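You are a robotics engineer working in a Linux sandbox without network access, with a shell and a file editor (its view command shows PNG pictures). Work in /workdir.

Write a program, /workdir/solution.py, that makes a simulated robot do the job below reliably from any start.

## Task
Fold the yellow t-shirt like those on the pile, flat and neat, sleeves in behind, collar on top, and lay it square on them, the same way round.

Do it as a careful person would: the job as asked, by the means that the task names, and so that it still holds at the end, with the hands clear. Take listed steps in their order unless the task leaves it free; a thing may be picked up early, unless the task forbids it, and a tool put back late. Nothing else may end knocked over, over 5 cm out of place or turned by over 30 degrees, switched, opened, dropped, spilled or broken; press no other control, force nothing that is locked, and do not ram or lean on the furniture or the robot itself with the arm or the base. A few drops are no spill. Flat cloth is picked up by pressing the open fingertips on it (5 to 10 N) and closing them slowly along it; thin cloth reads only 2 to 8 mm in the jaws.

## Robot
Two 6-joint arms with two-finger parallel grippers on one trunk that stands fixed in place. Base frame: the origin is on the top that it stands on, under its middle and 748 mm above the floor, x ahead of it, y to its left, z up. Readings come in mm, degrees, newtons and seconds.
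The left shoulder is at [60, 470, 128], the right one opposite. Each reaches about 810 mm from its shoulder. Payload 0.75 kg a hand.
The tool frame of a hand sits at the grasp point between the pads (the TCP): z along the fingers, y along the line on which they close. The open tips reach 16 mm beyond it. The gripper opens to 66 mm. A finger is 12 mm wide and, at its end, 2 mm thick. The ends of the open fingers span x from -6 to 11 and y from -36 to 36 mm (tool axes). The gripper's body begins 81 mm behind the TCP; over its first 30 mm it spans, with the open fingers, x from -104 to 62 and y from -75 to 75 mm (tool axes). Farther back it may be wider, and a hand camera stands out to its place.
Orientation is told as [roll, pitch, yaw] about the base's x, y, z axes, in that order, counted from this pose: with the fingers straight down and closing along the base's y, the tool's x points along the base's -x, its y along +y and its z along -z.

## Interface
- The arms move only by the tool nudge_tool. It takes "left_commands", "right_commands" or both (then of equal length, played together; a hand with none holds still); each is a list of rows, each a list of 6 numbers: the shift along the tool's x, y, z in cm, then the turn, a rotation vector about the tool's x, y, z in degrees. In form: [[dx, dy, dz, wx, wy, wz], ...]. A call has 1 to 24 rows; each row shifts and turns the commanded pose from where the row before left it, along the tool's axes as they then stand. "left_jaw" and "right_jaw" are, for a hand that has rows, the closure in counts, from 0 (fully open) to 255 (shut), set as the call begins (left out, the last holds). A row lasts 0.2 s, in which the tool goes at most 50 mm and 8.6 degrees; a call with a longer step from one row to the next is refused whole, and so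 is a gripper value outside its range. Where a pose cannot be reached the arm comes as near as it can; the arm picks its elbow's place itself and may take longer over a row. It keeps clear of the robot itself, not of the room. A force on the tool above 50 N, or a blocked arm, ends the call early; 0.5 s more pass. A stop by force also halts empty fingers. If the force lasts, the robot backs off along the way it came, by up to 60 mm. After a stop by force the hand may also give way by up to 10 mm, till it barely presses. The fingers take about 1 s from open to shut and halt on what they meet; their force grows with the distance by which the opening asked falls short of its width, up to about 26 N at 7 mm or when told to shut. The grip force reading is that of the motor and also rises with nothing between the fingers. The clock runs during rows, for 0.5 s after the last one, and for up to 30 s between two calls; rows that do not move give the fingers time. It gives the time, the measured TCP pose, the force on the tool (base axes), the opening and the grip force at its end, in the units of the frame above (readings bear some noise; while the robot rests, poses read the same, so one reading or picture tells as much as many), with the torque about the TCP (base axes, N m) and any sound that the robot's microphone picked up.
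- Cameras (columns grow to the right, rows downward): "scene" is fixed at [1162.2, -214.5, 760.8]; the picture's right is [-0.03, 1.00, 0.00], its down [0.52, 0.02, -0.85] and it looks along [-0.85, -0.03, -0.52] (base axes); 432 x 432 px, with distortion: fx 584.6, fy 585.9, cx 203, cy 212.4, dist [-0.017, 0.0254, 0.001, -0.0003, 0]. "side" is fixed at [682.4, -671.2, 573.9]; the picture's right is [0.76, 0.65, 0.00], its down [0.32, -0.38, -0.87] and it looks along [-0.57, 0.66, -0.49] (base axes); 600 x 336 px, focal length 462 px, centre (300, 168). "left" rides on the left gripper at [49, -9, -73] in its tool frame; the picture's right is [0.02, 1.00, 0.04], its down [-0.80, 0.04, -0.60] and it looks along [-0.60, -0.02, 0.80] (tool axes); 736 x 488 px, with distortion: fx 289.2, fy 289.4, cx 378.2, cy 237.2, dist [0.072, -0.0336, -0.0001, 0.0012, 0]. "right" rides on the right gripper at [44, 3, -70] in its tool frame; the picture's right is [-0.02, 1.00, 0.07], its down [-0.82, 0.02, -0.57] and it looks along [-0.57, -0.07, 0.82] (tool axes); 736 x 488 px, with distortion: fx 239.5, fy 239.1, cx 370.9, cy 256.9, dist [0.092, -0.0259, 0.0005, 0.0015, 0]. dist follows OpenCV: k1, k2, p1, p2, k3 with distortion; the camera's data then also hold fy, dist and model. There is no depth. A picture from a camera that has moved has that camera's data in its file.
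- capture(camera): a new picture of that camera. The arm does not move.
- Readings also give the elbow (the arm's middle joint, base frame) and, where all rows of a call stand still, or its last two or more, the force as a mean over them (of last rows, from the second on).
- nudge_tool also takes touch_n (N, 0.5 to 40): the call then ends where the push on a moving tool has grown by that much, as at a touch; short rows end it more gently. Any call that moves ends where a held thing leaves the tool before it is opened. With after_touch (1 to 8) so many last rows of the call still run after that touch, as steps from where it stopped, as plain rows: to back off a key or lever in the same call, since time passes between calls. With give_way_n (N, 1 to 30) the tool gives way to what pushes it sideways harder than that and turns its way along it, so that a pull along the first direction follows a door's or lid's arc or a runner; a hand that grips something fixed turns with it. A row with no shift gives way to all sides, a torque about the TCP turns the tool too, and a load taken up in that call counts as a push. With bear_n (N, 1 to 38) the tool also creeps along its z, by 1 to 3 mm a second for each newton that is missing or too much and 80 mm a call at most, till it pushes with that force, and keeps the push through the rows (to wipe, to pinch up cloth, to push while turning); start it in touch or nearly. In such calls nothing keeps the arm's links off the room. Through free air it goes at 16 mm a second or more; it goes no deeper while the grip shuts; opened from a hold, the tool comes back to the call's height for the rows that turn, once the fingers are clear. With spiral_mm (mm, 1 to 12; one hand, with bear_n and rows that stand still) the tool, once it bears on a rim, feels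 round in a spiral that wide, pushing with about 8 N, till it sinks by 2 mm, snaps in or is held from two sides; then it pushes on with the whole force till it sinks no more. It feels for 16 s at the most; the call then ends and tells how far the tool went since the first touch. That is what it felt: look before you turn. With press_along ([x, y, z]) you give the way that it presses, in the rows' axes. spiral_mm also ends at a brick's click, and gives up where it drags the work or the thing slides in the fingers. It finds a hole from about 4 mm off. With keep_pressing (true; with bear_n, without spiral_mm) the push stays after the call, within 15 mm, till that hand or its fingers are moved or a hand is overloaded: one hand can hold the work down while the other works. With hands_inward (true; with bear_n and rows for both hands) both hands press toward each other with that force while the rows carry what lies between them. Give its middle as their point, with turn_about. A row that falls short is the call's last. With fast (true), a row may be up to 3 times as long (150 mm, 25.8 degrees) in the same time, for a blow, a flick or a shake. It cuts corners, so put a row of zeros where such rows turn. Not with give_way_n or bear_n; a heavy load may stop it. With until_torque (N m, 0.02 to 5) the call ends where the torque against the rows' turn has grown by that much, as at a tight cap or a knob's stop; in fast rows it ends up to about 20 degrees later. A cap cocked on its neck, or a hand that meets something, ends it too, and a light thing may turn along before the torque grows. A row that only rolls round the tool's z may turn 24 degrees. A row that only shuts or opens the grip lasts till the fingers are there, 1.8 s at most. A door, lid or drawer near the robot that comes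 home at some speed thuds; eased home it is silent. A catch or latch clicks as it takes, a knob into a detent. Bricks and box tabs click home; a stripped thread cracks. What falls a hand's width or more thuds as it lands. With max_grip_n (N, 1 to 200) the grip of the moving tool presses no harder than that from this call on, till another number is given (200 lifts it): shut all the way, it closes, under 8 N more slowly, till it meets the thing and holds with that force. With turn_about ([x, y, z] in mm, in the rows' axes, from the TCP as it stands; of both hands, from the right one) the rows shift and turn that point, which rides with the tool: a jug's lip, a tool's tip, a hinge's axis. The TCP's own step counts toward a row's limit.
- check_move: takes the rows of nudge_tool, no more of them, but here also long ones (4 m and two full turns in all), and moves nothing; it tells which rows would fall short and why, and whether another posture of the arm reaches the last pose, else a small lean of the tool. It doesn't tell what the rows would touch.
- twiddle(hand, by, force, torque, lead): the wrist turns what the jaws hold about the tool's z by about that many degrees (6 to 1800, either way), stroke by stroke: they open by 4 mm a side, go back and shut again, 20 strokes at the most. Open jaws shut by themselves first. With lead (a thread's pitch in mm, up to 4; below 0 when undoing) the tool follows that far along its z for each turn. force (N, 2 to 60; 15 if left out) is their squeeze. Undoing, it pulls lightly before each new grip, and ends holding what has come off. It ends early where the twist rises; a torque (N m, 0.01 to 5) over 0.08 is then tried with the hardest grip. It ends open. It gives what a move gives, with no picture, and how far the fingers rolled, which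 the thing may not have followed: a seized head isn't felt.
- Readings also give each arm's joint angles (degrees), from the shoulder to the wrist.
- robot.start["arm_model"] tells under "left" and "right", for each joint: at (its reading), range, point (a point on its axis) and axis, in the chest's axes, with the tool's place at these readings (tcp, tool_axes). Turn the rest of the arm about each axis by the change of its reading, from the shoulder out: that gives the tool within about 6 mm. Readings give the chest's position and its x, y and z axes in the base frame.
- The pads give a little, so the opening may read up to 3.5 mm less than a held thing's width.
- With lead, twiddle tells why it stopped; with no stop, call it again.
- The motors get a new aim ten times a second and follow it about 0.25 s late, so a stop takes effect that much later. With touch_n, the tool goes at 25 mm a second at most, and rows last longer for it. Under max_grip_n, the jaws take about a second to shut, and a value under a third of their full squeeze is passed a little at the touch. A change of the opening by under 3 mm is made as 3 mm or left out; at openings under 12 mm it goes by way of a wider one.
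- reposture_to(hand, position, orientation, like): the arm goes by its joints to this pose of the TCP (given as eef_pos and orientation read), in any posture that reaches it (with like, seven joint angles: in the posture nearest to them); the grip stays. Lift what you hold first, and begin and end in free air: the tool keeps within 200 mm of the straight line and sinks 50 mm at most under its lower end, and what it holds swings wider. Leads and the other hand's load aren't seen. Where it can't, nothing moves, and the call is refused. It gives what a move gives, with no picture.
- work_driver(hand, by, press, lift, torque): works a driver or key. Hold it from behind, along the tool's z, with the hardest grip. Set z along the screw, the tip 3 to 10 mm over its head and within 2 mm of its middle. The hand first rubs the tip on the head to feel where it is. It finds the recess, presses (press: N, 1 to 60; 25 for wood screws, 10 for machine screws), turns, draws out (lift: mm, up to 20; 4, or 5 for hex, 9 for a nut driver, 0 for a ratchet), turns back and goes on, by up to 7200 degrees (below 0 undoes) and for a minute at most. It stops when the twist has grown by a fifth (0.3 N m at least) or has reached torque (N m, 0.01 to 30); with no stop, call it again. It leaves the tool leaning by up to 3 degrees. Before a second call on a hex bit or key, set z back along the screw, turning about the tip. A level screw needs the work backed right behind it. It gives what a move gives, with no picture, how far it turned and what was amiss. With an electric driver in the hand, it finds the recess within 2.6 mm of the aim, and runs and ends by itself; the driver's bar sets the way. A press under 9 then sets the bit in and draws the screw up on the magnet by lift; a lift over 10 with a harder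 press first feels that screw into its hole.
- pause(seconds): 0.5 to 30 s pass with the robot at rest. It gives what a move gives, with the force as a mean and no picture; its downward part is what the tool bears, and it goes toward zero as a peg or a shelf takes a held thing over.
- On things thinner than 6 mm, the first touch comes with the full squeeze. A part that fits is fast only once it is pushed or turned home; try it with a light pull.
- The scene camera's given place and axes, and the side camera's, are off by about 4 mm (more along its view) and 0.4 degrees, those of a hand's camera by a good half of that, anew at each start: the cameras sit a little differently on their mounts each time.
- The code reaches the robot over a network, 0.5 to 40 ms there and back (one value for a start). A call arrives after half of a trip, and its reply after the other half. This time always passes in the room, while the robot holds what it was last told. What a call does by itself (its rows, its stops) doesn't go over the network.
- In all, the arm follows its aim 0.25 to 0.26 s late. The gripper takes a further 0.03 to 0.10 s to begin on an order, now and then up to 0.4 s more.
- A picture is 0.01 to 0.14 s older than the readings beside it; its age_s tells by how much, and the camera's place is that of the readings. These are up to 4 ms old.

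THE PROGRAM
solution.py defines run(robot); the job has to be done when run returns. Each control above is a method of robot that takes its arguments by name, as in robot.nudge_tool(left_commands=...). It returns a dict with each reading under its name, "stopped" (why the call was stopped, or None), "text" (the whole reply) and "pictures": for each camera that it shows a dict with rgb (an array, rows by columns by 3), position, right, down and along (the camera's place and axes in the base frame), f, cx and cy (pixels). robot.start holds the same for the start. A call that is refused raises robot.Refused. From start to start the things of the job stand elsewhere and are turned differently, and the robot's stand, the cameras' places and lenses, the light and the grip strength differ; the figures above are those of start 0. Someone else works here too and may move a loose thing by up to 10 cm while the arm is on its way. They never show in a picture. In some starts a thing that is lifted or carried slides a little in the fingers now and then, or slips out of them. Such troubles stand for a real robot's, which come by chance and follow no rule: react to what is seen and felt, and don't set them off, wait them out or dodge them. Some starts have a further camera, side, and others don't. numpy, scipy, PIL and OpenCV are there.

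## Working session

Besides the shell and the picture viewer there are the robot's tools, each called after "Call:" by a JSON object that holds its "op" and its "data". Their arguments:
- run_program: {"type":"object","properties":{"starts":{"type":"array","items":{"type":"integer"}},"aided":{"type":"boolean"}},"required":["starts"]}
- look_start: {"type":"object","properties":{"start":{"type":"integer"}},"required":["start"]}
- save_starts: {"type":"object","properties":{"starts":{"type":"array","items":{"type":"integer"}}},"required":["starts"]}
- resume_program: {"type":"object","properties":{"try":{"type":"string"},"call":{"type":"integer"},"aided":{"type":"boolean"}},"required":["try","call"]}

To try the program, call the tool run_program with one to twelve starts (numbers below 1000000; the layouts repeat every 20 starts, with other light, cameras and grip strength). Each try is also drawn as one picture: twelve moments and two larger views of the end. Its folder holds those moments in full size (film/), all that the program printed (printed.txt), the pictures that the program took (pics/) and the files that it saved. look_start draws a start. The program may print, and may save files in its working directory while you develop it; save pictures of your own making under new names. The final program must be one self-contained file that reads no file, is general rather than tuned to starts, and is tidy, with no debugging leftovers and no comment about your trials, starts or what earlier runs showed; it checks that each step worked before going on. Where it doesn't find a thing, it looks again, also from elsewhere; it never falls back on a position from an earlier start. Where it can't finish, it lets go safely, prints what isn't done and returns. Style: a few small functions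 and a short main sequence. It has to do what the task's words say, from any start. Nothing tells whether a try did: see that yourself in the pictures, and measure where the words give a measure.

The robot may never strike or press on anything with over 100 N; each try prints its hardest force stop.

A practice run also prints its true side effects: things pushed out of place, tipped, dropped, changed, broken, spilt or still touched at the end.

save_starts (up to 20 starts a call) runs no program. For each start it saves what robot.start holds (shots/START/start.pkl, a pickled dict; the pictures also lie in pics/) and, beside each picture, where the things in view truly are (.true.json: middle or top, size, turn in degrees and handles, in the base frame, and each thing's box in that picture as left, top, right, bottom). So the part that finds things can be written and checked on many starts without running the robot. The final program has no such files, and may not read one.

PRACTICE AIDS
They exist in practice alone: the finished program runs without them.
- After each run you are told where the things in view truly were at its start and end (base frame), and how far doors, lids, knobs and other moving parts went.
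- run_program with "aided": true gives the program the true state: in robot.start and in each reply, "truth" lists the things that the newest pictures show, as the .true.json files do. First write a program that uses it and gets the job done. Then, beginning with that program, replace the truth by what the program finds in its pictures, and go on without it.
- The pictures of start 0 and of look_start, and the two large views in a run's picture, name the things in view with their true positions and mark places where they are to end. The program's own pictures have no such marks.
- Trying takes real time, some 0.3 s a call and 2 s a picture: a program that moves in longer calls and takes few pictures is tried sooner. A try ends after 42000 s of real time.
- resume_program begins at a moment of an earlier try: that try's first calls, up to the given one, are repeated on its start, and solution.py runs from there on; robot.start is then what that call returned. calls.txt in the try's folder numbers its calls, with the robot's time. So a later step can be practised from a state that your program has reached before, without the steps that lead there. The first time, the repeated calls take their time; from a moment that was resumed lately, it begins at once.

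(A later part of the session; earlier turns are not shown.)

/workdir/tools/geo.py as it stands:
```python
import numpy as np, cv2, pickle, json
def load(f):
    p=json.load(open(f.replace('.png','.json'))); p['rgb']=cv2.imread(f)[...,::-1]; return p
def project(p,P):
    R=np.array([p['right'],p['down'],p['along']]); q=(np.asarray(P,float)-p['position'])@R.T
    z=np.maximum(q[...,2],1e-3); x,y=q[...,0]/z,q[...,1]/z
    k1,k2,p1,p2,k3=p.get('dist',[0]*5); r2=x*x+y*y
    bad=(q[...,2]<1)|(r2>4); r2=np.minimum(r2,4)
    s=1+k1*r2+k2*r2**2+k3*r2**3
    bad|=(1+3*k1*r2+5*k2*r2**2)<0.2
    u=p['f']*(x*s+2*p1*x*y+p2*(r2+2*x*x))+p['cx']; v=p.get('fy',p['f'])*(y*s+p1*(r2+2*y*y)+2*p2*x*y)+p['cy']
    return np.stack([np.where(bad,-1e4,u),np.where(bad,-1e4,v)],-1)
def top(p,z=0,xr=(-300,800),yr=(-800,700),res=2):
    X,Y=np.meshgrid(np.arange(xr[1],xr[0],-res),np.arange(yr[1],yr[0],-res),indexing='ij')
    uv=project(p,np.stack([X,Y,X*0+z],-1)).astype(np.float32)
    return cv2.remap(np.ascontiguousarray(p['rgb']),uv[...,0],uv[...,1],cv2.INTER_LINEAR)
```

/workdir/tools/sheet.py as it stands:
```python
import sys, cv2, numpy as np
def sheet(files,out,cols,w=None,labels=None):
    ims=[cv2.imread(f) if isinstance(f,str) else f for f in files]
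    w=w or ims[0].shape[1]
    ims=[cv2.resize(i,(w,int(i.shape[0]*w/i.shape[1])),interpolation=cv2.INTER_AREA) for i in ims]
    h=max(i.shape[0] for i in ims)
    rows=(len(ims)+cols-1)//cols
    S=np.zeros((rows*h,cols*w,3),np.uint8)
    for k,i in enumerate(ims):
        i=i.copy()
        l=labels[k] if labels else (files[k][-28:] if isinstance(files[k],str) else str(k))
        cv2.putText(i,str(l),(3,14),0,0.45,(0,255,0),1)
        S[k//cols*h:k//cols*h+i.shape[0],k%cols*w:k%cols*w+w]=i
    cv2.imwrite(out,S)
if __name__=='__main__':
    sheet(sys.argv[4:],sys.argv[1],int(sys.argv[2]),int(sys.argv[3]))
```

View /workdir/view/a.png

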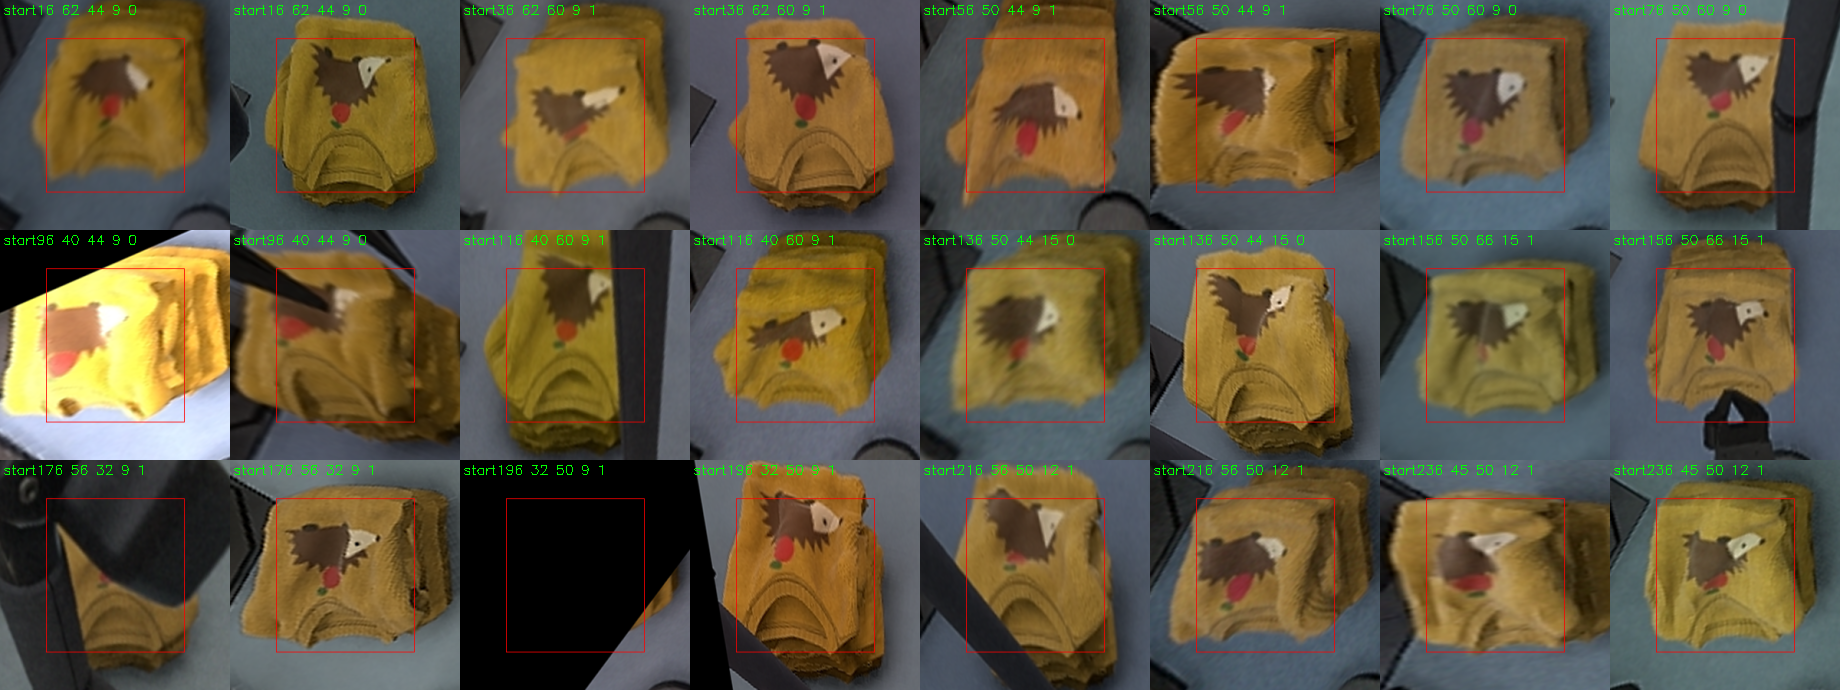

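```bash
cd /workdir && ls runs runs/008_start16 runs/008_start16/pics runs/008_start16/film && cat shots/16/pics/000_side.true.json && cat runs/008_start216/log.txt | cut -c1-260
```

```text
runs:
003_start16
004_start16
005_start14
005_start16
006_start14
006_start16
006_start4
006_start6
008_start116
008_start136
008_start156
008_start16
008_start176
008_start196
008_start216
008_start236
008_start36
008_start56
008_start76
008_start96

runs/008_start16:
calls.txt
film
film.png
log.txt
pics
printed.txt
solution.py

runs/008_start16/film:
00_0s.png
01_10s.png
02_25s.png
03_34s.png
04_39s.png
05_50s.png
06_55s.png
07_60s.png
08_73s.png
09_81s.png
10_91s.png
11_91s.png

runs/008_start16/pics:
000_left.json
000_left.png
000_right.json
000_right.png
000_scene.json
000_scene.png
000_side.json
000_side.png
003_left.json
003_left.png
004_right.json
004_right.png
005_side.json
005_side.png
006_scene.json
006_scene.png
007_left.json
007_left.png
012_left.json
012_left.png
013_right.json
013_right.png
016_left.json
016_left.png
017_right.json
017_right.png
023_side.json
023_side.png
024_scene.json
024_scene.png
029_left.json
029_left.png
030_right.json
030_right.png
031_side.json
031_side.png
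032_scene.json
032_scene.png
039_left.json
039_left.png
040_right.json
040_right.png
043_left.json
043_left.png
044_right.json
044_right.png
046_side.json
046_side.png
047_scene.json
047_scene.png
052_left.json
052_left.png
053_right.json
053_right.png
054_side.json
054_side.png
055_scene.json
055_scene.png
060_left.json
060_left.png
061_right.json
061_right.png
064_left.json
064_left.png
065_right.json
065_right.png
067_side.json
067_side.png
068_scene.json
068_scene.png
070_side.json
070_side.png
071_scene.json
071_scene.png
073_side.json
073_side.png
074_scene.json
074_scene.png
079_left.json
079_left.png
080_right.json
080_right.png
081_side.json
081_side.png
082_scene.json
082_scene.png
{"time_s": 0.0, "things": [{"name": "yellow t-shirt", "centre": [295.0, -188.0, -3.0], "corners": [[77.0, -56.0, -3.0], [104.0, -356.0, -2.0], [416.0, -409.0, -2.0], [375.0, 50.0, -2.0]], "top_z": 3.0, "own_corners": [[77.0, -56.0, -3.0], [104.0, -356.0, -2.0], [416.0, -409.0, -2.0], [375.0, 50.0, -2.0]], "lies_open": 1.0, "neck": [474.0, -172.0, -3.0], "box": [273, 184, 481, 336]}, {"name": "folded yellow t-shirt", "centre": [182.0, 197.0, 46.0], "size": [180.0, 199.0, 20.0], "yaw": 120.0, "tilt": 0, "foot_top_z": [36.0, 56.0], "box": [141, 195, 226, 277]}, {"name": "folded yellow t-shirt", "centre": [185.0, 192.0, 25.0], "size": [180.0, 199.0, 20.0], "yaw": 121.0, "tilt": 0, "foot_top_z": [13.0, 38.0], "box": [149, 202, 231, 282]}, {"name": "folded yellow t-shirt", "centre": [187.0, 198.0, 5.0], "size": [180.0, 199.0, 20.0], "yaw": 119.0, "tilt": 0, "foot_top_z": [-7.0, 18.0], "box": [145, 260, 228, 283]}]}[3] t4.0 l aim [270. 220. 300.] err [-1.2  1.5 -1.7] 0.6 F [-2.6, 2.9, -4.7] w 66.0 
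[3] t4.0 r aim [ 270. -240.  300.] err [-0.3 -0.7 -1.2] 0.4 F [-2.3, -2.6, -2.7] w 66.0 
   T {'centre': [295.0, -188.0, -3.0], 'corners': [[77.0, -56.0, -3.0], [104.0, -356.0, -2.0], [416.0, -409.0, -2.0], [375.0, 50.0, -2.0]], 'top_z': 3.0, 'own_corners': [[77.0, -56.0, -3.0], [104.0, -356.0, -2.0], [416.0, -409.0, -2.0], [375.0, 50.0, -2.0]], '
left grasp [2009.4    5.1    0. ]
right grasp [ 24.7 185.1   0. ]
[9] t8.9 l aim [ 107. -121.   39.] err [  3.2   3.1 -11. ] 1.5 F [0.3, -1.4, -0.3] w 36.0 
[9] t8.9 r aim [434. -93.  40.] err [-1.  -2.3 -1.1] 1.0 F [-4.3, -2.9, -0.1] w 36.0 
[26] t11.0 l aim [ 108. -126.  -11.] err [ 3.3 -1.9 12.2] 1.2 F [-0.2, -1.3, 18.8] w 36.6 
[26] t11.0 r aim [434. -93. -10.] err [3.3 0.6 6.6] 0.8 F [-0.5, -0.1, 6.5] w 36.3 
[37] t11.7 l aim [ 108. -126.   -5.] err [ 3.3 -1.3  6.2] 1.1 F [-1.4, 3.6, 14.2] w 35.6 
[37] t11.7 r aim [434. -93. -13.] err [3.4 0.7 8.6] 0.9 F [-1.6, -1.8, 6.9] w 36.3 
   T {'centre': [294.0, -190.0, -2.0], 'corners': [[77.0, -69.0, -3.0], [104.0, -356.0, -1.0], [416.0, -408.0, -2.0], [370.0, 49.0, -1.0]], 'top_z': 9.0, 'own_corners': [[77.0, -69.0, -3.0], [104.0, -356.0, -1.0], [416.0, -408.0, -2.0], [370.0, 49.0, -1.0]], '
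[162] t19.1 l aim [ 108. -126.   -5.] err [ 3.9 -0.6  5.8] 1.1 F [0.1, 4.4, 10.9] w 7.3 
[162] t19.1 r aim [434. -93. -12.] err [ 6.9 -0.7  8.2] 1.0 F [-0.2, -0.6, 9.1] w 7.3 
   T {'centre': [298.0, -185.0, -2.0], 'corners': [[80.0, -82.0, -3.0], [111.0, -351.0, -1.0], [424.0, -396.0, -1.0], [378.0, 35.0, -1.0]], 'top_z': 12.0, 'own_corners': [[80.0, -82.0, -3.0], [111.0, -351.0, -1.0], [424.0, -396.0, -1.0], [378.0, 35.0, -1.0]], 
left [(0, 0, -7), (0, 0, -7), (0, 0, -15), (0, 0, -15), (0, 0, -22), (0, 0, -22), (0, 0, -30), (0, 0, -30), (0, 0, -37), (0, 7, -37), (0, 7, -37), (0, 7, -30), (0, 7, -22), (0, 7, -15), (0, 7, -7), (0, 7, 0), (0, 7, 0), (0, 0, 7), (0, 0, 7), (0, 0, 7), (0, 0, 
right [(0, 0, 0), (0, 0, 0), (0, 0, 0), (0, 0, 0), (0, 0, 0), (0, 0, 0), (0, 0, 0), (0, 0, 0), (0, 0, 0), (0, 0, 0), (0, 0, 0), (0, 0, 0), (0, 0, 0), (0, 0, 0), (0, 0, 0), (0, 0, 0), (0, 0, 0), (0, 0, 0), (0, 0, 0), (0, 0, 0), (0, 0, 0), (0, 0, 0), (0, 0, 0), 
[249] t25.5 l aim [119. -48. 306.] err [-1.5 -1.7 -7.8] 1.2 F [-1.3, 5.6, -4.7] w 3.6 
[249] t25.5 r aim [ 357. -274.  306.] err [ 1.8  1.8 -4.7] 1.3 F [4.5, 2.3, 1.6] w 3.3 
[310] t30.8 l aim [223.  53. 207.] err [0.6 0.8 1.5] 1.1 F [0.1, -1.3, 0.6] w 3.6 
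[310] t30.8 r aim [  59. -231.  207.] err [ 1.   0.7 -3.2] 1.3 F [1.1, 2.6, 2.0] w 3.3 
[355] t34.5 l aim [420. -61.   9.] err [2.7 1.  0.5] 0.7 F [0.9, -1.0, 1.2] w 3.6 
[355] t34.5 r aim [ 263. -349.    9.] err [-0.4  1.4 -0.8] 0.5 F [-2.8, 1.1, 0.2] w 3.3 
   T {'centre': [251.0, -167.0, 1.0], 'corners': [[34.0, -165.0, 6.0], [261.0, -365.0, 11.0], [440.0, -46.0, -4.0], [247.0, 70.0, 2.0]], 'top_z': 21.0, 'own_corners': [[413.0, -24.0, -3.0], [247.0, 70.0, 2.0], [37.0, -157.0, -2.0], [186.0, -249.0, -4.0]], 'lie
[370] t35.7 l aim [420. -61.  12.] err [ 1.8  2.1 -8.7] 1.0 F [1.8, -2.6, 3.2] w 25.1 
[370] t35.7 r aim [ 263. -349.   12.] err [-0.9  0.9 -2.1] 0.2 F [-1.4, 0.3, -0.3] w 26.4 
[381] t37.1 l aim [415. -52.  71.] err [  0.2   5.6 -26. ] 2.8 F [1.4, -0.7, -2.1] w 25.7 
[381] t37.1 r aim [ 282. -359.   65.] err [-2.7  0.8 -5.4] 0.8 F [-0.2, 0.5, -2.8] w 26.4 
[383] t39.6 l aim [270. 220. 300.] err [ 0.9 -4.6 -3.2] 0.8 F [1.9, -3.5, 2.0] w 65.7 
[383] t39.6 r aim [ 270. -240.  300.] err [-0.1  1.  -5.7] 1.1 F [0.3, 0.8, -3.0] w 66.0 
   T {'centre': [250.0, -167.0, 1.0], 'corners': [[34.0, -165.0, 6.0], [266.0, -366.0, 6.0], [440.0, -44.0, 0.0], [247.0, 70.0, 2.0]], 'top_z': 18.0, 'own_corners': [[404.0, -20.0, -3.0], [247.0, 70.0, 2.0], [37.0, -157.0, -2.0], [186.0, -249.0, -4.0]], 'lies_
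left grasp [  17.2 -120.     0. ]
right grasp [ 3. 60.  0.]
[387] t42.7 l aim [298.  15.  40.] err [ 0.9  6.5 -5.4] 1.7 F [-2.9, 4.9, -0.1] w 35.6 
[387] t42.7 r aim [ 133. -265.   40.] err [ 4.8 -0.5 -2.1] 1.2 F [0.4, 3.0, -0.5] w 36.0 
[394] t44.2 l aim [298.  15. -10.] err [ 4.7 -1.3  8.8] 0.9 F [0.3, -0.2, 15.3] w 36.0 
[394] t44.2 r aim [ 133. -265.   -5.] err [ 4.4 -0.2  1.4] 0.9 F [-1.6, -2.2, 10.4] w 36.0 
[404] t44.9 l aim [298.  15.  -5.] err [ 4.6 -1.1  3.8] 0.9 F [-1.0, -0.3, 12.3] w 35.6 
[404] t44.9 r aim [ 133. -265.   -5.] err [ 4.4 -0.2  1.1] 0.9 F [-0.4, -3.4, 10.1] w 36.0 
   T {'centre': [251.0, -167.0, 1.0], 'corners': [[34.0, -165.0, 6.0], [266.0, -366.0, 6.0], [440.0, -44.0, 0.0], [250.0, 68.0, 2.0]], 'top_z': 18.0, 'own_corners': [[404.0, -20.0, -3.0], [250.0, 68.0, 2.0], [38.0, -157.0, -2.0], [186.0, -248.0, -4.0]], 'lies_
[514] t52.4 l aim [298.  15.  -5.] err [ 3.5 -1.5  3.8] 0.9 F [1.5, -3.3, 9.1] w 3.6 
[514] t52.4 r aim [ 133. -265.   -5.] err [5.4 0.9 0.8] 0.9 F [1.0, 0.0, 8.7] w 6.6 
   T {'centre': [249.0, -166.0, 1.0], 'corners': [[45.0, -176.0, 3.0], [255.0, -361.0, 8.0], [439.0, -44.0, 1.0], [268.0, 58.0, 2.0]], 'top_z': 18.0, 'own_corners': [[403.0, -20.0, -3.0], [268.0, 58.0, 2.0], [44.0, -165.0, -1.0], [183.0, -243.0, -4.0]], 'lies_
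left [(0, 0, 0), (0, 0, 0), (0, 0, 0), (0, 0, 7), (0, 0, 15), (0, 0, 22), (0, 0, 30), (0, 0, 30), (0, 0, 30), (0, 0, 30), (0, 0, 30), (0, 0, 37), (0, 0, 37)] strain 0.0
right [(0, 0, 0), (0, 0, 0), (0, 0, 0), (0, 0, 0), (0, 0, 0), (0, 0, 0), (0, 0, 0), (0, 0, -7), (0, 0, -15), (0, 0, -22), (0, 0, -30), (0, 0, -37), (0, 0, -37)] strain 0.0
[576] t57.1 l aim [305.  11.  11.] err [ 0.4  1.4 -6.8] 1.2 F [1.7, -5.9, 0.3] w 3.6 
[576] t57.1 r aim [ 140. -269.   11.] err [ 5.  -2.1  1.7] 1.1 F [0.4, -1.2, 0.5] w 3.6 
   T {'centre': [267.0, -177.0, 4.0], 'corners': [[117.0, -292.0, 15.0], [265.0, -363.0, 8.0], [435.0, -39.0, 0.0], [303.0, 35.0, 5.0]], 'top_z': 21.0, 'own_corners': [[398.0, -16.0, -3.0], [321.0, 19.0, -4.0], [230.0, -288.0, 2.0], [183.0, -243.0, -4.0]], 'li
[588] t58.3 l aim [305.  11.  14.] err [ 2.3  2.1 -6. ] 1.4 F [1.6, -4.2, 0.4] w 24.8 
[588] t58.3 r aim [ 140. -269.   14.] err [ 3.9 -2.1 -1.8] 1.2 F [1.3, -0.9, -0.1] w 25.4 
[594] t59.9 l aim [287.  22.  67.] err [  1.2   8.9 -17.4] 2.3 F [-0.5, -0.2, -2.8] w 25.7 
[594] t59.9 r aim [ 122. -259.   67.] err [ 3.2 -2.7 -4.5] 1.7 F [0.3, -0.1, -4.0] w 25.4 
[596] t62.8 l aim [270. 220. 300.] err [ 3.8 -2.2 -8.4] 1.8 F [-0.1, -0.8, -1.7] w 65.7 
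[596] t62.8 r aim [ 270. -240.  300.] err [-1.  -2.1 -0.4] 0.9 F [-1.8, -2.9, -3.0] w 65.3 
   T {'centre': [271.0, -173.0, 4.0], 'corners': [[120.0, -279.0, -2.0], [267.0, -358.0, 6.0], [437.0, -36.0, -1.0], [305.0, 36.0, 7.0]], 'top_z': 21.0, 'own_corners': [[400.0, -13.0, -3.0], [323.0, 18.0, -3.0], [233.0, -282.0, 1.0], [186.0, -237.0, -4.0]], 'l
H [371.63717295  12.48803782] -117.49632740414049 [np.float64(0.0), np.float64(0.0)]
[601] t66.7 l aim [ 230. -139.   40.] err [-0.3  6.4 -7.6] 1.9 F [-0.9, 7.3, 0.0] w 49.5 
[601] t66.7 r aim [ 329. -191.   40.] err [ 2.5 -0.7  3.5] 0.9 F [0.9, -0.9, 0.3] w 49.5 
[615] t68.2 l aim [ 230. -139.  -10.] err [ 3.5 -3.4 19.2] 2.4 F [-2.6, 1.3, 17.0] w 49.8 
[615] t68.2 r aim [ 329. -191.   -4.] err [3.4 0.6 5.5] 0.7 F [1.0, 0.4, 4.4] w 49.5 
[627] t69.0 l aim [ 230. -139.   -5.] err [ 3.7 -3.7 14.1] 2.6 F [-2.1, -0.1, 15.3] w 49.8 
[627] t69.0 r aim [ 329. -191.   -9.] err [3.6 0.8 8.4] 0.7 F [0.1, -1.5, 11.0] w 49.8 
   T {'centre': [272.0, -174.0, 3.0], 'corners': [[121.0, -279.0, -1.0], [269.0, -358.0, 5.0], [437.0, -36.0, -1.0], [301.0, 34.0, 8.0]], 'top_z': 21.0, 'own_corners': [[400.0, -13.0, -3.0], [320.0, 18.0, -3.0], [233.0, -282.0, 1.0], [186.0, -236.0, -4.0]], 'l
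[694] t72.6 l aim [ 230. -139.   -5.] err [ 7.6 -1.9 13.9] 2.1 F [1.3, 2.2, 11.5] w 6.6 
[694] t72.6 r aim [ 329. -191.   -8.] err [4.3 2.1 8.1] 0.8 F [2.0, 0.0, 10.2] w 7.3 
   T {'centre': [278.0, -170.0, 3.0], 'corners': [[133.0, -260.0, 0.0], [283.0, -338.0, 7.0], [436.0, -57.0, 1.0], [299.0, 18.0, 12.0]], 'top_z': 24.0, 'own_corners': [[400.0, -33.0, -3.0], [314.0, 4.0, -3.0], [246.0, -264.0, 3.0], [199.0, -220.0, -4.0]], 'lie
left [(0, 37, 0), (0, 37, 0), (0, 37, 0), (0, 37, 0), (0, 37, 0), (0, 37, -7), (0, 37, -7), (0, 37, -7), (0, 37, -7), (0, 37, -7), (0, 37, -7), (0, 37, -7), (0, 37, -7), (0, 37, -7), (0, 37, -7), (0, 37, -7), (0, 30, -7), (0, 30, -7), (0, 30, -22), (0, 30, -30
right [(0, 37, 0), (0, 37, 0), (0, 37, 0), (0, 37, 0), (0, 37, 0), (0, 37, 0), (0, 37, 0), (0, 37, 0), (0, 37, 0), (0, 37, 0), (0, 37, 0), (0, 37, 0), (0, 37, 0), (0, 37, 0), (0, 37, 0), (0, 37, 0), (0, 37, 0), (0, 37, 0), (0, 37, 0), (0, 45, 0), (0, 52, 7), (
[759] t76.1 l aim [ 230. -139.  225.] err [  0.5  -1.  -26.9] 3.3 F [-0.4, -1.5, -1.9] w 6.6 
[759] t76.1 r aim [ 329. -191.  225.] err [  2.1   0.7 -12.6] 1.5 F [0.5, 0.7, -2.2] w 6.9 
   T {'centre': [283.0, -168.0, 127.0], 'corners': [[183.0, -184.0, 46.0], [351.0, -249.0, 64.0], [373.0, -171.0, 71.0], [250.0, -105.0, 53.0]], 'top_z': 231.0, 'own_corners': [[332.0, -189.0, 47.0], [258.0, -145.0, 17.0], [266.0, -175.0, 59.0], [272.0, -158.0
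[831] t80.8 l aim [ 89. 208. 256.] err [ 1.7  1.  -1.2] 0.8 F [0.1, -1.9, 1.7] w 6.3 
[831] t80.8 r aim [145. 111. 256.] err [-0.  -0.4 -6.9] 1.4 F [-2.4, -5.8, -3.4] w 6.6 
   T {'centre': [110.0, 156.0, 175.0], 'corners': [[20.0, 214.0, 102.0], [117.0, 57.0, 103.0], [190.0, 106.0, 111.0], [115.0, 229.0, 80.0]], 'top_z': 273.0, 'own_corners': [[146.0, 112.0, 87.0], [102.0, 185.0, 74.0], [93.0, 155.0, 115.0], [111.0, 170.0, 122.0]
[892] t84.0 l aim [223. 285.  80.] err [1.9 1.1 2.4] 1.3 F [0.9, -0.4, 1.2] w 5.9 
[892] t84.0 r aim [279. 189.  80.] err [ 1.5 -0.4 -2.2] 1.3 F [-0.1, 1.4, 1.5] w 6.3 
   T {'centre': [203.0, 208.0, 75.0], 'corners': [[74.0, 252.0, 81.0], [185.0, 87.0, 77.0], [297.0, 179.0, 63.0], [230.0, 308.0, 63.0]], 'top_z': 105.0, 'own_corners': [[169.0, 122.0, 66.0], [123.0, 204.0, 78.0], [147.0, 191.0, 74.0], [158.0, 192.0, 70.0]], 'l
[915] t85.2 l aim [223. 285.  83.] err [ 1.9  1.4 -1.3] 0.6 F [2.2, -0.2, -1.7] w 25.7 
[915] t85.2 r aim [279. 189.  83.] err [ 1.9 -0.9 -8.5] 1.1 F [-4.0, -4.6, 0.5] w 25.4 
[935] t86.6 l aim [230. 314. 128.] err [-0.6  2.1 -2.5] 0.5 F [-0.1, -0.4, -2.7] w 25.7 
[935] t86.6 r aim [296. 161. 123.] err [  2.8  -1.8 -28.5] 2.5 F [2.0, 1.8, -2.4] w 25.4 
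[943] t89.9 l aim [270. 220. 300.] err [-1.2  2.4 -1.2] 0.6 F [-3.1, 3.4, -2.8] w 65.7 
[943] t89.9 r aim [ 270. -240.  300.] err [ 2.   4.8 -3.2] 0.8 F [3.1, 3.8, 2.3] w 65.3 
   T {'centre': [202.0, 207.0, 74.0], 'corners': [[72.0, 251.0, 78.0], [164.0, 91.0, 71.0], [308.0, 177.0, 64.0], [234.0, 309.0, 60.0]], 'top_z': 104.0, 'own_corners': [[169.0, 121.0, 64.0], [121.0, 203.0, 72.0], [147.0, 191.0, 70.0], [157.0, 192.0, 68.0]], 'l
```

View /workdir/start0/pics/000_side.png

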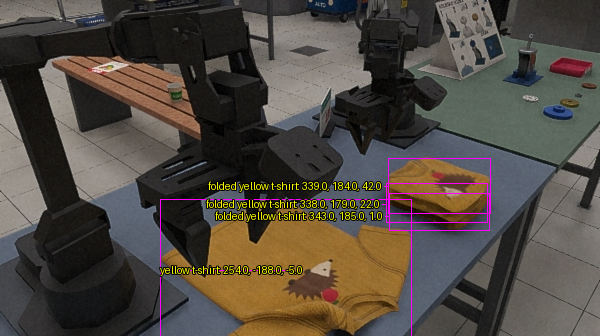

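```bash
cd /workdir && python3 -c "
import cv2,glob,sys
sys.path.insert(0,'tools')
from sheet import sheet
print(cv2.imread('runs/008_start216/film/11_90s.png').shape if glob.glob('runs/008_start216/film/11_90s.png') else glob.glob('runs/008_start216/film/*'))
print(cv2.imread('runs/008_start216/film.png').shape)
"; cat runs/008_start216/printed.txt | head -30
```

```text
(400, 640, 3)
(1000, 1280, 3)
VAR 56 50 12 1
```

View /workdir/runs/008_start216/film.png

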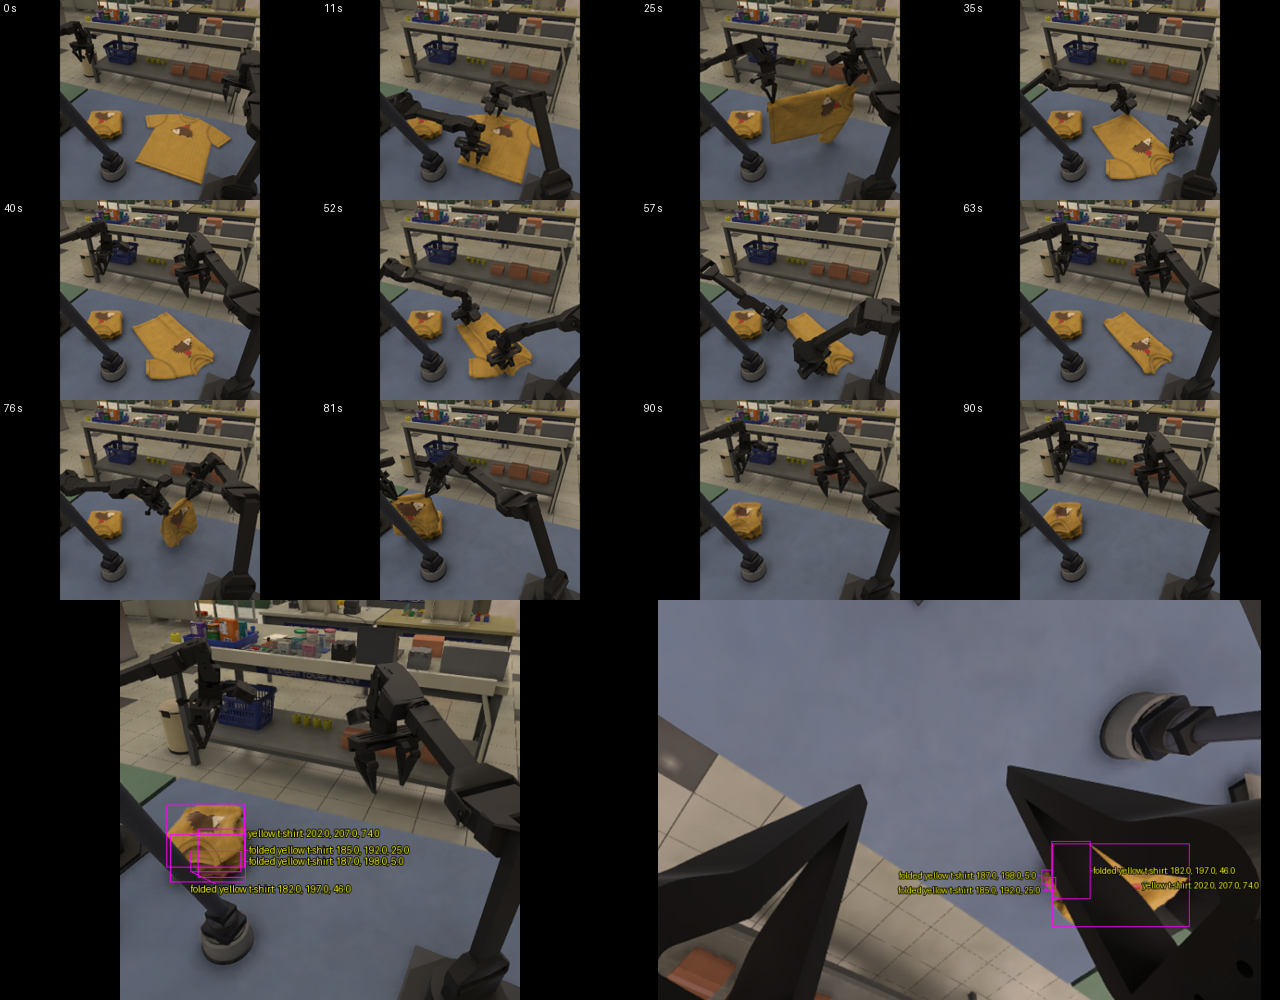

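```bash
cd /workdir && python3 tools/sheet.py view/a.png 4 440 $(for n in 16 36 56 76 96 116 136 156 176 196 216 236; do echo runs/008_start$n/pics/004_right.png; done) runs/008_start36/pics/003_left.png runs/008_start36/pics/012_left.png runs/008_start36/pics/013_right.png runs/008_start36/pics/030_right.png; cat runs/008_start36/pics/004_right.json; python3 -c "
import pickle
s=pickle.load(open('shots/3/start.pkl','rb')); print(s.keys()); print({k:v for k,v in s['pictures']['left'].items() if k!='rgb'}); print(s['arm_model']['left'])"
```

```text
{"position": [251.9, -261.9, 399.5], "right": [-0.7766, 0.6246, -0.0824], "down": [0.5722, 0.754, 0.3226], "along": [0.2637, 0.2034, -0.9429], "f": 283.2, "cx": 381.6, "cy": 242.7, "fy": 282.6, "dist": [0.0594, -0.0289, -0.0008, -0.0016, 0], "model": "radial", "age_s": 0.068}dict_keys(['stopped', 'text', 'clock', 'left_eef_pos', 'left_orientation', 'left_force', 'left_moment', 'left_grip_width', 'left_grasp_force', 'left_joint angles', 'left_elbow', 'right_eef_pos', 'right_orientation', 'right_force', 'right_moment', 'right_grip_width', 'right_grasp_force', 'right_joint angles', 'right_elbow', 'chest position', 'chest axes', 'pictures', 'arm_model'])
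{'position': array([240.6,  -3.6, 269.5]), 'right': array([-0.0214,  0.9958,  0.0882]), 'down': array([ 0.801 , -0.0357,  0.5976]), 'along': array([ 0.5984,  0.0835, -0.7969]), 'f': 194.4, 'cx': 362.5, 'cy': 251.9, 'fy': 194.4, 'dist': array([ 0.1   , -0.0126,  0.0006,  0.001 ,  0.    ]), 'model': 'radial', 'age_s': 0.021}
{'at': [64.17, 39.47, 0.0, 35.55, 0.07, 106.0, 63.81], 'range': [[-175.0, 175.0], [-104.0, 70.0], [0.0, 0.0], [2.0, 178.0], [-175.0, 175.0], [-105.0, 126.0], [-175.0, 175.0]], 'point': [[60.0, 470.0, -48.0], [60.0, 470.0, 0.0], [60.0, 470.0, 0.0], [163.1, 257.0, 193.8], [247.3, 83.1, 245.5], [289.4, -3.9, 271.4], [288.4, -2.3, 166.6]], 'axis': [[0.0, 0.0, -1.0], [0.9001, 0.4357, 0.0], [0.0, 0.0, 0.0], [0.9001, 0.4357, 0.0], [-0.4209, 0.8695, -0.2586], [0.9002, 0.4354, -0.0012], [0.0088, -0.0154, 0.9998]], 'slides': [False, False, False, False, False, False, False], 'tcp': [287.7, -0.8, 71.6], 'tool_axes': [[-1.0, 0.0058, 0.0081], [0.006, 0.9999, 0.0154], [-0.008, 0.0154, -0.9998]]}[ WARN:0@0.157] global loadsave.cpp:275 findDecoder imread_('runs/008_start36/pics/030_right.png'): can't open/read file: check file path/integrity
Traceback (most recent call last):
  File "/workdir/tools/sheet.py", line 16, in <module>
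    sheet(sys.argv[4:],sys.argv[1],int(sys.argv[2]),int(sys.argv[3]))
    ~~~~~^^^^^^^^^^^^^^^^^^^^^^^^^^^^^^^^^^^^^^^^^^^^^^^^^^^^^^^^^^^^
  File "/workdir/tools/sheet.py", line 5, in sheet
    ims=[cv2.resize(i,(w,int(i.shape[0]*w/i.shape[1])),interpolation=cv2.INTER_AREA) for i in ims]
                             ^^^^^^^
AttributeError: 'NoneType' object has no attribute 'shape'
```

View /workdir/view/a.png

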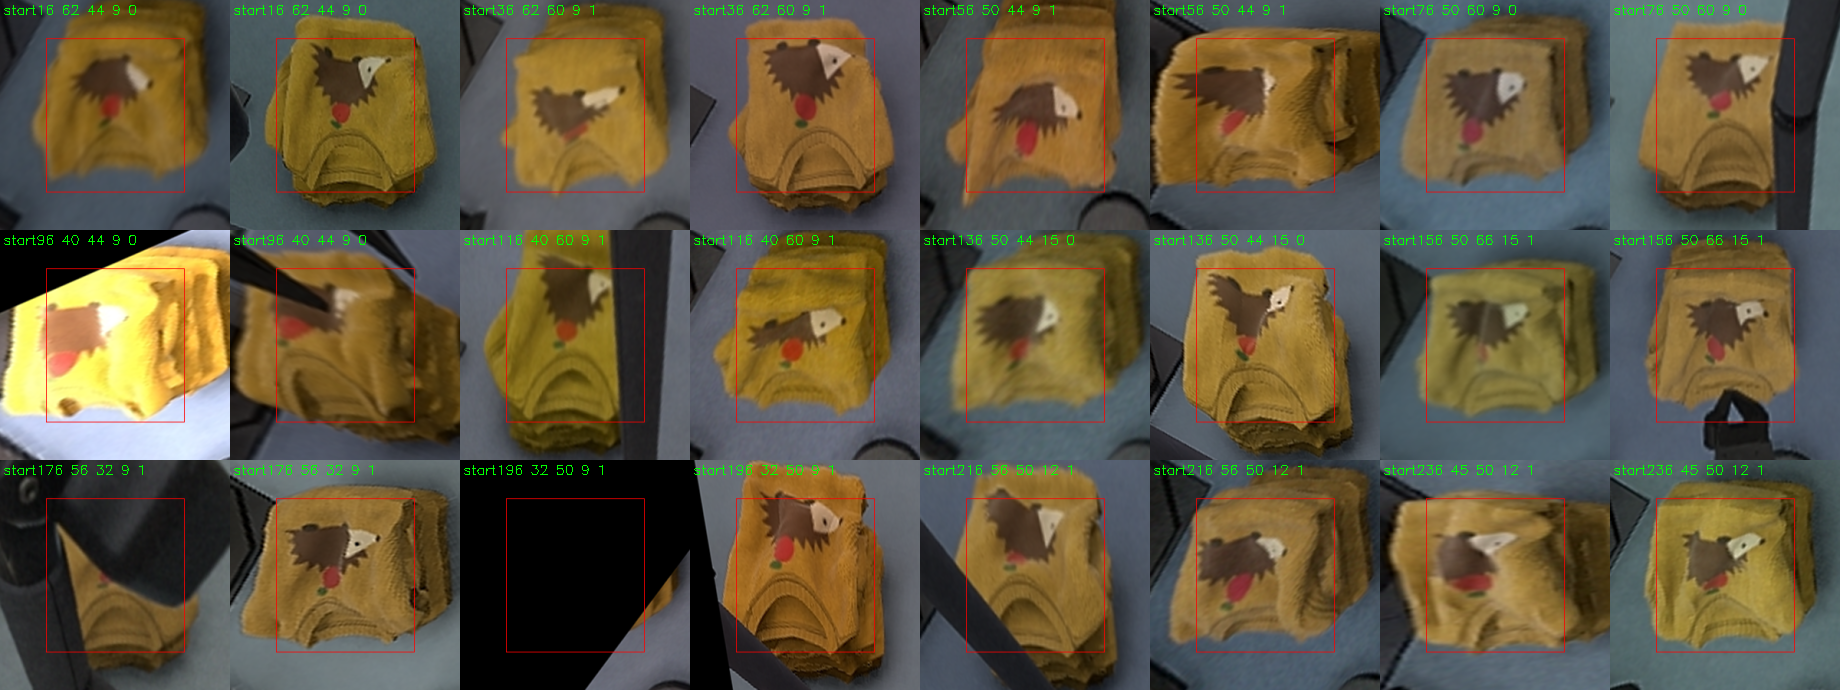

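```bash
cd /workdir && python3 tools/sheet.py view/a.png 4 400 $(for n in 16 36 56 76 96 116 136 156 176 196 216 236; do echo runs/008_start$n/pics/004_right.png; done) runs/008_start16/pics/003_left.png runs/008_start16/pics/012_left.png runs/008_start16/pics/013_right.png runs/008_start16/pics/030_right.png && echo ok
```

```text
ok
```

View /workdir/view/a.png

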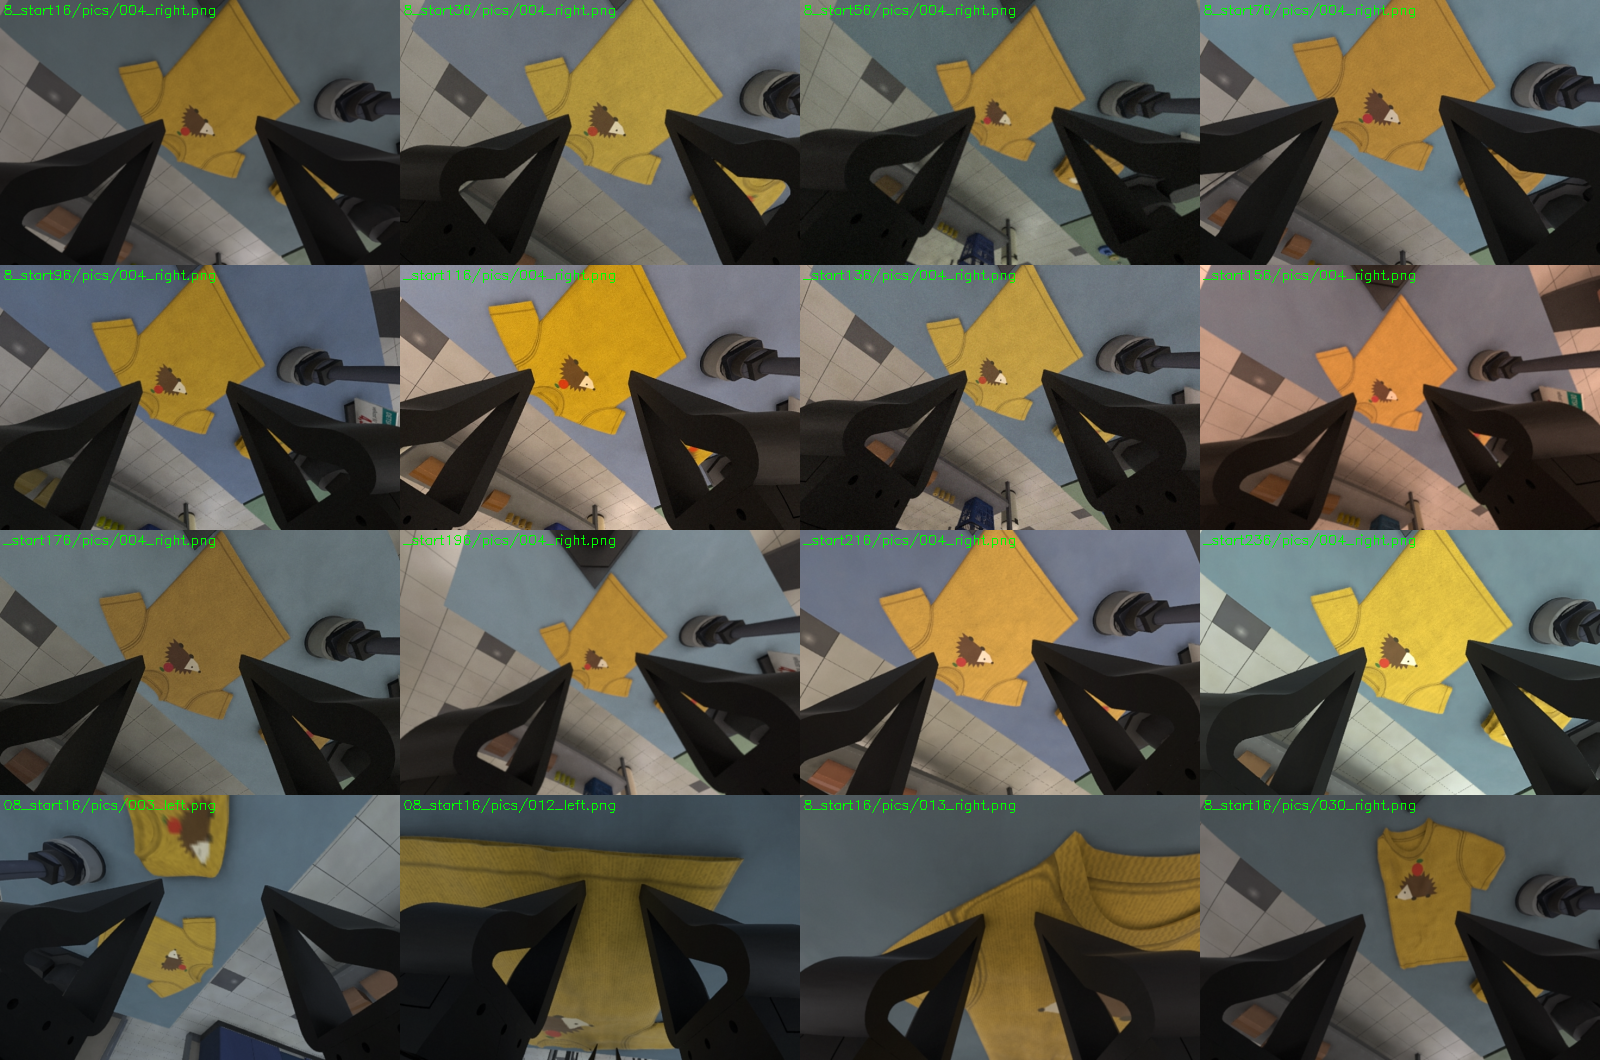

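```bash
cd /workdir && cat > tools/calib.py <<'E'
import sys,glob; sys.path.insert(0,'/workdir/tools'); sys.path.insert(0,'/workdir/src')
from geo import *; from sheet import sheet
from scipy.optimize import least_squares
from scipy.spatial.transform import Rotation as Ro
from scipy.spatial import cKDTree
HALF=np.array([(0,0),(0,151),(232,151),(222,188),(303,237),(360,140),(387,70),(400,52),(390,25),(388,0)],float)
OUT=np.r_[HALF,HALF[-2::-1]*[1,-1]]
def dense(P,step=1):
    return np.concatenate([np.linspace(a,b,int(np.linalg.norm(b-a)/step)+1,endpoint=False) for a,b in zip(P,P[1:])])
def outline(p):
    im=cv2.GaussianBlur(p['rgb'].astype(np.float32),(0,0),1); R,G,B=np.moveaxis(im+8,-1,0)
    y=np.log(G/B); m=((y>0.42)&(np.log(R/G)>-0.1)&(np.log(R/G)<y+.1)).astype(np.uint8)
    lum=im.sum(-1); cl=np.median(lum[m>0]); dark=cv2.dilate((lum<0.42*cl).astype(np.uint8),np.ones((9,9)))
    c=[c[:,0] for c in cv2.findContours(m,cv2.RETR_EXTERNAL,cv2.CHAIN_APPROX_NONE)[0] if len(c)>80]
    if not c: return np.zeros((0,2))
    c=np.concatenate(c); h,w=m.shape
    return c[(dark[c[:,1],c[:,0]]==0)&(c[:,0]>2)&(c[:,1]>2)&(c[:,0]<w-3)&(c[:,1]<h-3)].astype(float)
def rays(p,uv):
    K=np.array([[p['f'],0,p['cx']],[0,p.get('fy',p['f']),p['cy']],[0,0,1]])
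    n=cv2.undistortPointsIter(uv[:,None],K,np.array(p.get('dist',[0]*5),float),None,None,(3,30,1e-6))[:,0]
    return np.c_[n,np.ones(len(n))]@np.array([p['right'],p['down'],p['along']])
def fit(p,T):
    oc=np.array(T['own_corners']); src=np.array([(0,151),(0,-151),(303,-237),(303,237),(385,0)]); dst=np.r_[oc,[T['neck']]][:,:2]
    M=np.linalg.lstsq(np.c_[src,np.ones(5)],dst,rcond=None)[0]; tree=cKDTree(np.c_[dense(OUT,.5),np.ones(len(dense(OUT,.5)))]@M); z=oc[:,2].mean()+1
    d=rays(p,outline(p)[::3]); pos=np.array(p['position'])
    def pts(x,d):
        r=Ro.from_rotvec(x[:3],degrees=True).apply(d); o=pos+x[3:6]; return (o+r*((z-o[2])/r[:,2:]))[:,:2]
    d=d[(d[:,2]<-.1)]; d=d[tree.query(pts(np.zeros(6),d))[0]<70]; x=np.zeros(6)
    for fs,w in ((15,3),(4,.3),(1.5,.05)):
        x=least_squares(lambda x:np.r_[tree.query(pts(x,d))[0],w*x[3:]],x,loss='cauchy',f_scale=fs,diff_step=None).x
    return x,np.median(tree.query(pts(x,d))[0]),len(d)
if __name__=='__main__':
    T=json.load(open('shots/16/pics/000_side.true.json'))['things'][0]
    for n in range(16,237,20):
        for f in ('004_right',):
            x,e,k=fit(load(f'runs/008_start{n}/pics/{f}.png'),T); print(n,f,x.round(1),round(e,2),k)
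E
python3 tools/calib.py
```

```text
16 004_right [ 1.6 -0.3 -0.  -8.9  7.3  0.4] 0.76 265
36 004_right [ 1.1 -0.4  0.  -9.9  9.8  8.1] 0.98 268
56 004_right [ 2.2 -0.3 -0.1 -8.3  3.7  1. ] 0.77 225
76 004_right [ 2.5  0.7  0.6 -0.5  0.6  1.1] 1.39 257
96 004_right [  1.7  -0.1   0.1 -10.9   6.7   0.9] 0.89 259
116 004_right [ 2.2  0.5  1.1 -4.3  2.9 -2.3] 1.27 263
136 004_right [  2.   -0.3  -0.1 -12.4   2.1   4.5] 0.75 230
156 004_right [ 1.6 -0.5  0.3 -8.5  6.2  4.2] 0.93 204
176 004_right [  1.9  -0.7  -0.1 -12.3   4.6   1. ] 0.83 284
196 004_right [ 2.4 -0.1 -0.2 -8.1  2.7 -0.6] 0.79 181
216 004_right [  1.7  -0.    0.2 -12.    5.4   3. ] 1.09 268
236 004_right [ 1.4  0.3  0.2 -3.1  6.3  1.5] 1.11 273
```

```bash
cd /workdir && python3 -c "
import json,glob,numpy as np
for n in range(20):
    T={}
    for f in glob.glob(f'shots/{n}/pics/*.true.json'):
        for t in json.load(open(f))['things']:
            T.setdefault(t['name'],t)
    s=T['yellow t-shirt']; p=T.get('folded yellow t-shirt'); oc=np.array(s['own_corners'])[:,:2]; o=oc[:2].mean(0); d=np.array(s['neck'][:2])-o
    print(n,'hem',o.round(0),'neck',s['neck'][:2],'ang',round(np.degrees(np.arctan2(d[1],d[0]))),'z',oc.shape and s['own_corners'][0][2],s['top_z'],'open',s['lies_open'],'pile',p and (p['centre'],p['yaw']-270),[(k,t['centre'],t.get('size'),t.get('yaw')) for k,t in T.items() if 'shirt' not in k])
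"; sed -n 1,12p runs/008_start16/calls.txt | cut -c1-200
```

```text
0 hem [  50. -184.] neck [427.0, -204.0] ang -3 z -7.0 25.0 open 0.99 pile ([339.0, 184.0, 42.0], -182.0) []
1 hem [ 196. -274.] neck [491.0, -27.0] ang 40 z -7.0 0.0 open 1.0 pile ([168.0, 196.0, 42.0], -138.0) []
2 hem [  95. -204.] neck [429.0, -216.0] ang -2 z -8.0 22.0 open 0.96 pile ([211.0, 198.0, 41.0], -174.0) []
3 hem [ 195. -187.] neck [575.0, -209.0] ang -3 z -3.0 8.0 open 1.0 pile ([408.0, 197.0, 46.0], -174.0) [('price stand', [94.0, 330.0, 51.0], [150.0, 50.0, 112.0], 21.0)]
4 hem [  87. -198.] neck [472.0, -175.0] ang 3 z -3.0 4.0 open 1.0 pile ([223.0, 193.0, 46.0], -190.0) []
5 hem [ 218. -184.] neck [599.0, -213.0] ang -4 z -4.0 19.0 open 0.98 pile ([498.0, 200.0, 45.0], -179.0) [('price stand', [112.0, 328.0, 50.0], [150.0, 50.0, 112.0], 26.0)]
6 hem [  98. -206.] neck [483.0, -185.0] ang 3 z -1.0 5.0 open 1.0 pile ([245.0, 168.0, 48.0], -197.0) []
7 hem [  76. -130.] neck [458.0, -105.0] ang 4 z -5.0 17.0 open 0.96 pile ([195.0, 275.0, 44.0], -153.0) []
8 hem [ 194. -260.] neck [480.0, -8.0] ang 41 z -6.0 20.0 open 0.94 pile ([154.0, 187.0, 43.0], -152.0) []
9 hem [  64. -192.] neck [447.0, -236.0] ang -6 z -6.0 0.0 open 1.0 pile ([347.0, 152.0, 43.0], -186.0) []
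10 hem [  82. -255.] neck [424.0, -180.0] ang 12 z 16.0 22.0 open 0.97 pile ([263.0, 188.0, 42.0], -212.0) []
11 hem [  68. -182.] neck [450.0, -158.0] ang 4 z 0.0 31.0 open 0.97 pile ([298.0, 231.0, 49.0], -188.0) []
12 hem [ 205. -186.] neck [587.0, -145.0] ang 6 z -8.0 19.0 open 1.0 pile ([376.0, 230.0, 41.0], -168.0) []
13 hem [ 177. -188.] neck [477.0, -20.0] ang 29 z -6.0 16.0 open 0.96 pile ([100.0, 198.0, 42.0], -162.0) []
14 hem [  87. -198.] neck [472.0, -187.0] ang 2 z -1.0 5.0 open 1.0 pile ([355.0, 187.0, 48.0], -180.0) []
15 hem [ 185. -268.] neck [487.0, -35.0] ang 38 z -8.0 12.0 open 0.92 pile ([140.0, 198.0, 41.0], -139.0) []
16 hem [  90. -206.] neck [474.0, -172.0] ang 5 z -3.0 3.0 open 1.0 pile ([182.0, 197.0, 46.0], -150.0) []
17 hem [  86. -198.] neck [470.0, -183.0] ang 2 z -3.0 3.0 open 1.0 pile ([212.0, 150.0, 46.0], -151.0) []
18 hem [ 186. -244.] neck [474.0, 2.0] ang 40 z -8.0 12.0 open 0.96 pile ([162.0, 217.0, 41.0], -138.0) []
19 hem [236. -94.] neck [617.0, -113.0] ang -3 z 1.0 12.0 open 1.0 pile ([427.0, 272.0, 50.0], -189.0) [('price stand', [197.0, 441.0, 55.0], [150.0, 50.0, 112.0], 92.0)]
1 1.0 s pause
2 4.0 s nudge_tool
3 4.0 s capture
4 4.0 s capture
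5 4.0 s capture
6 4.0 s capture
7 4.1 s capture
8 8.8 s nudge_tool
9 10.3 s nudge_tool
10 11.1 s nudge_tool
11 11.1 s capture
12 11.1 s capture
```

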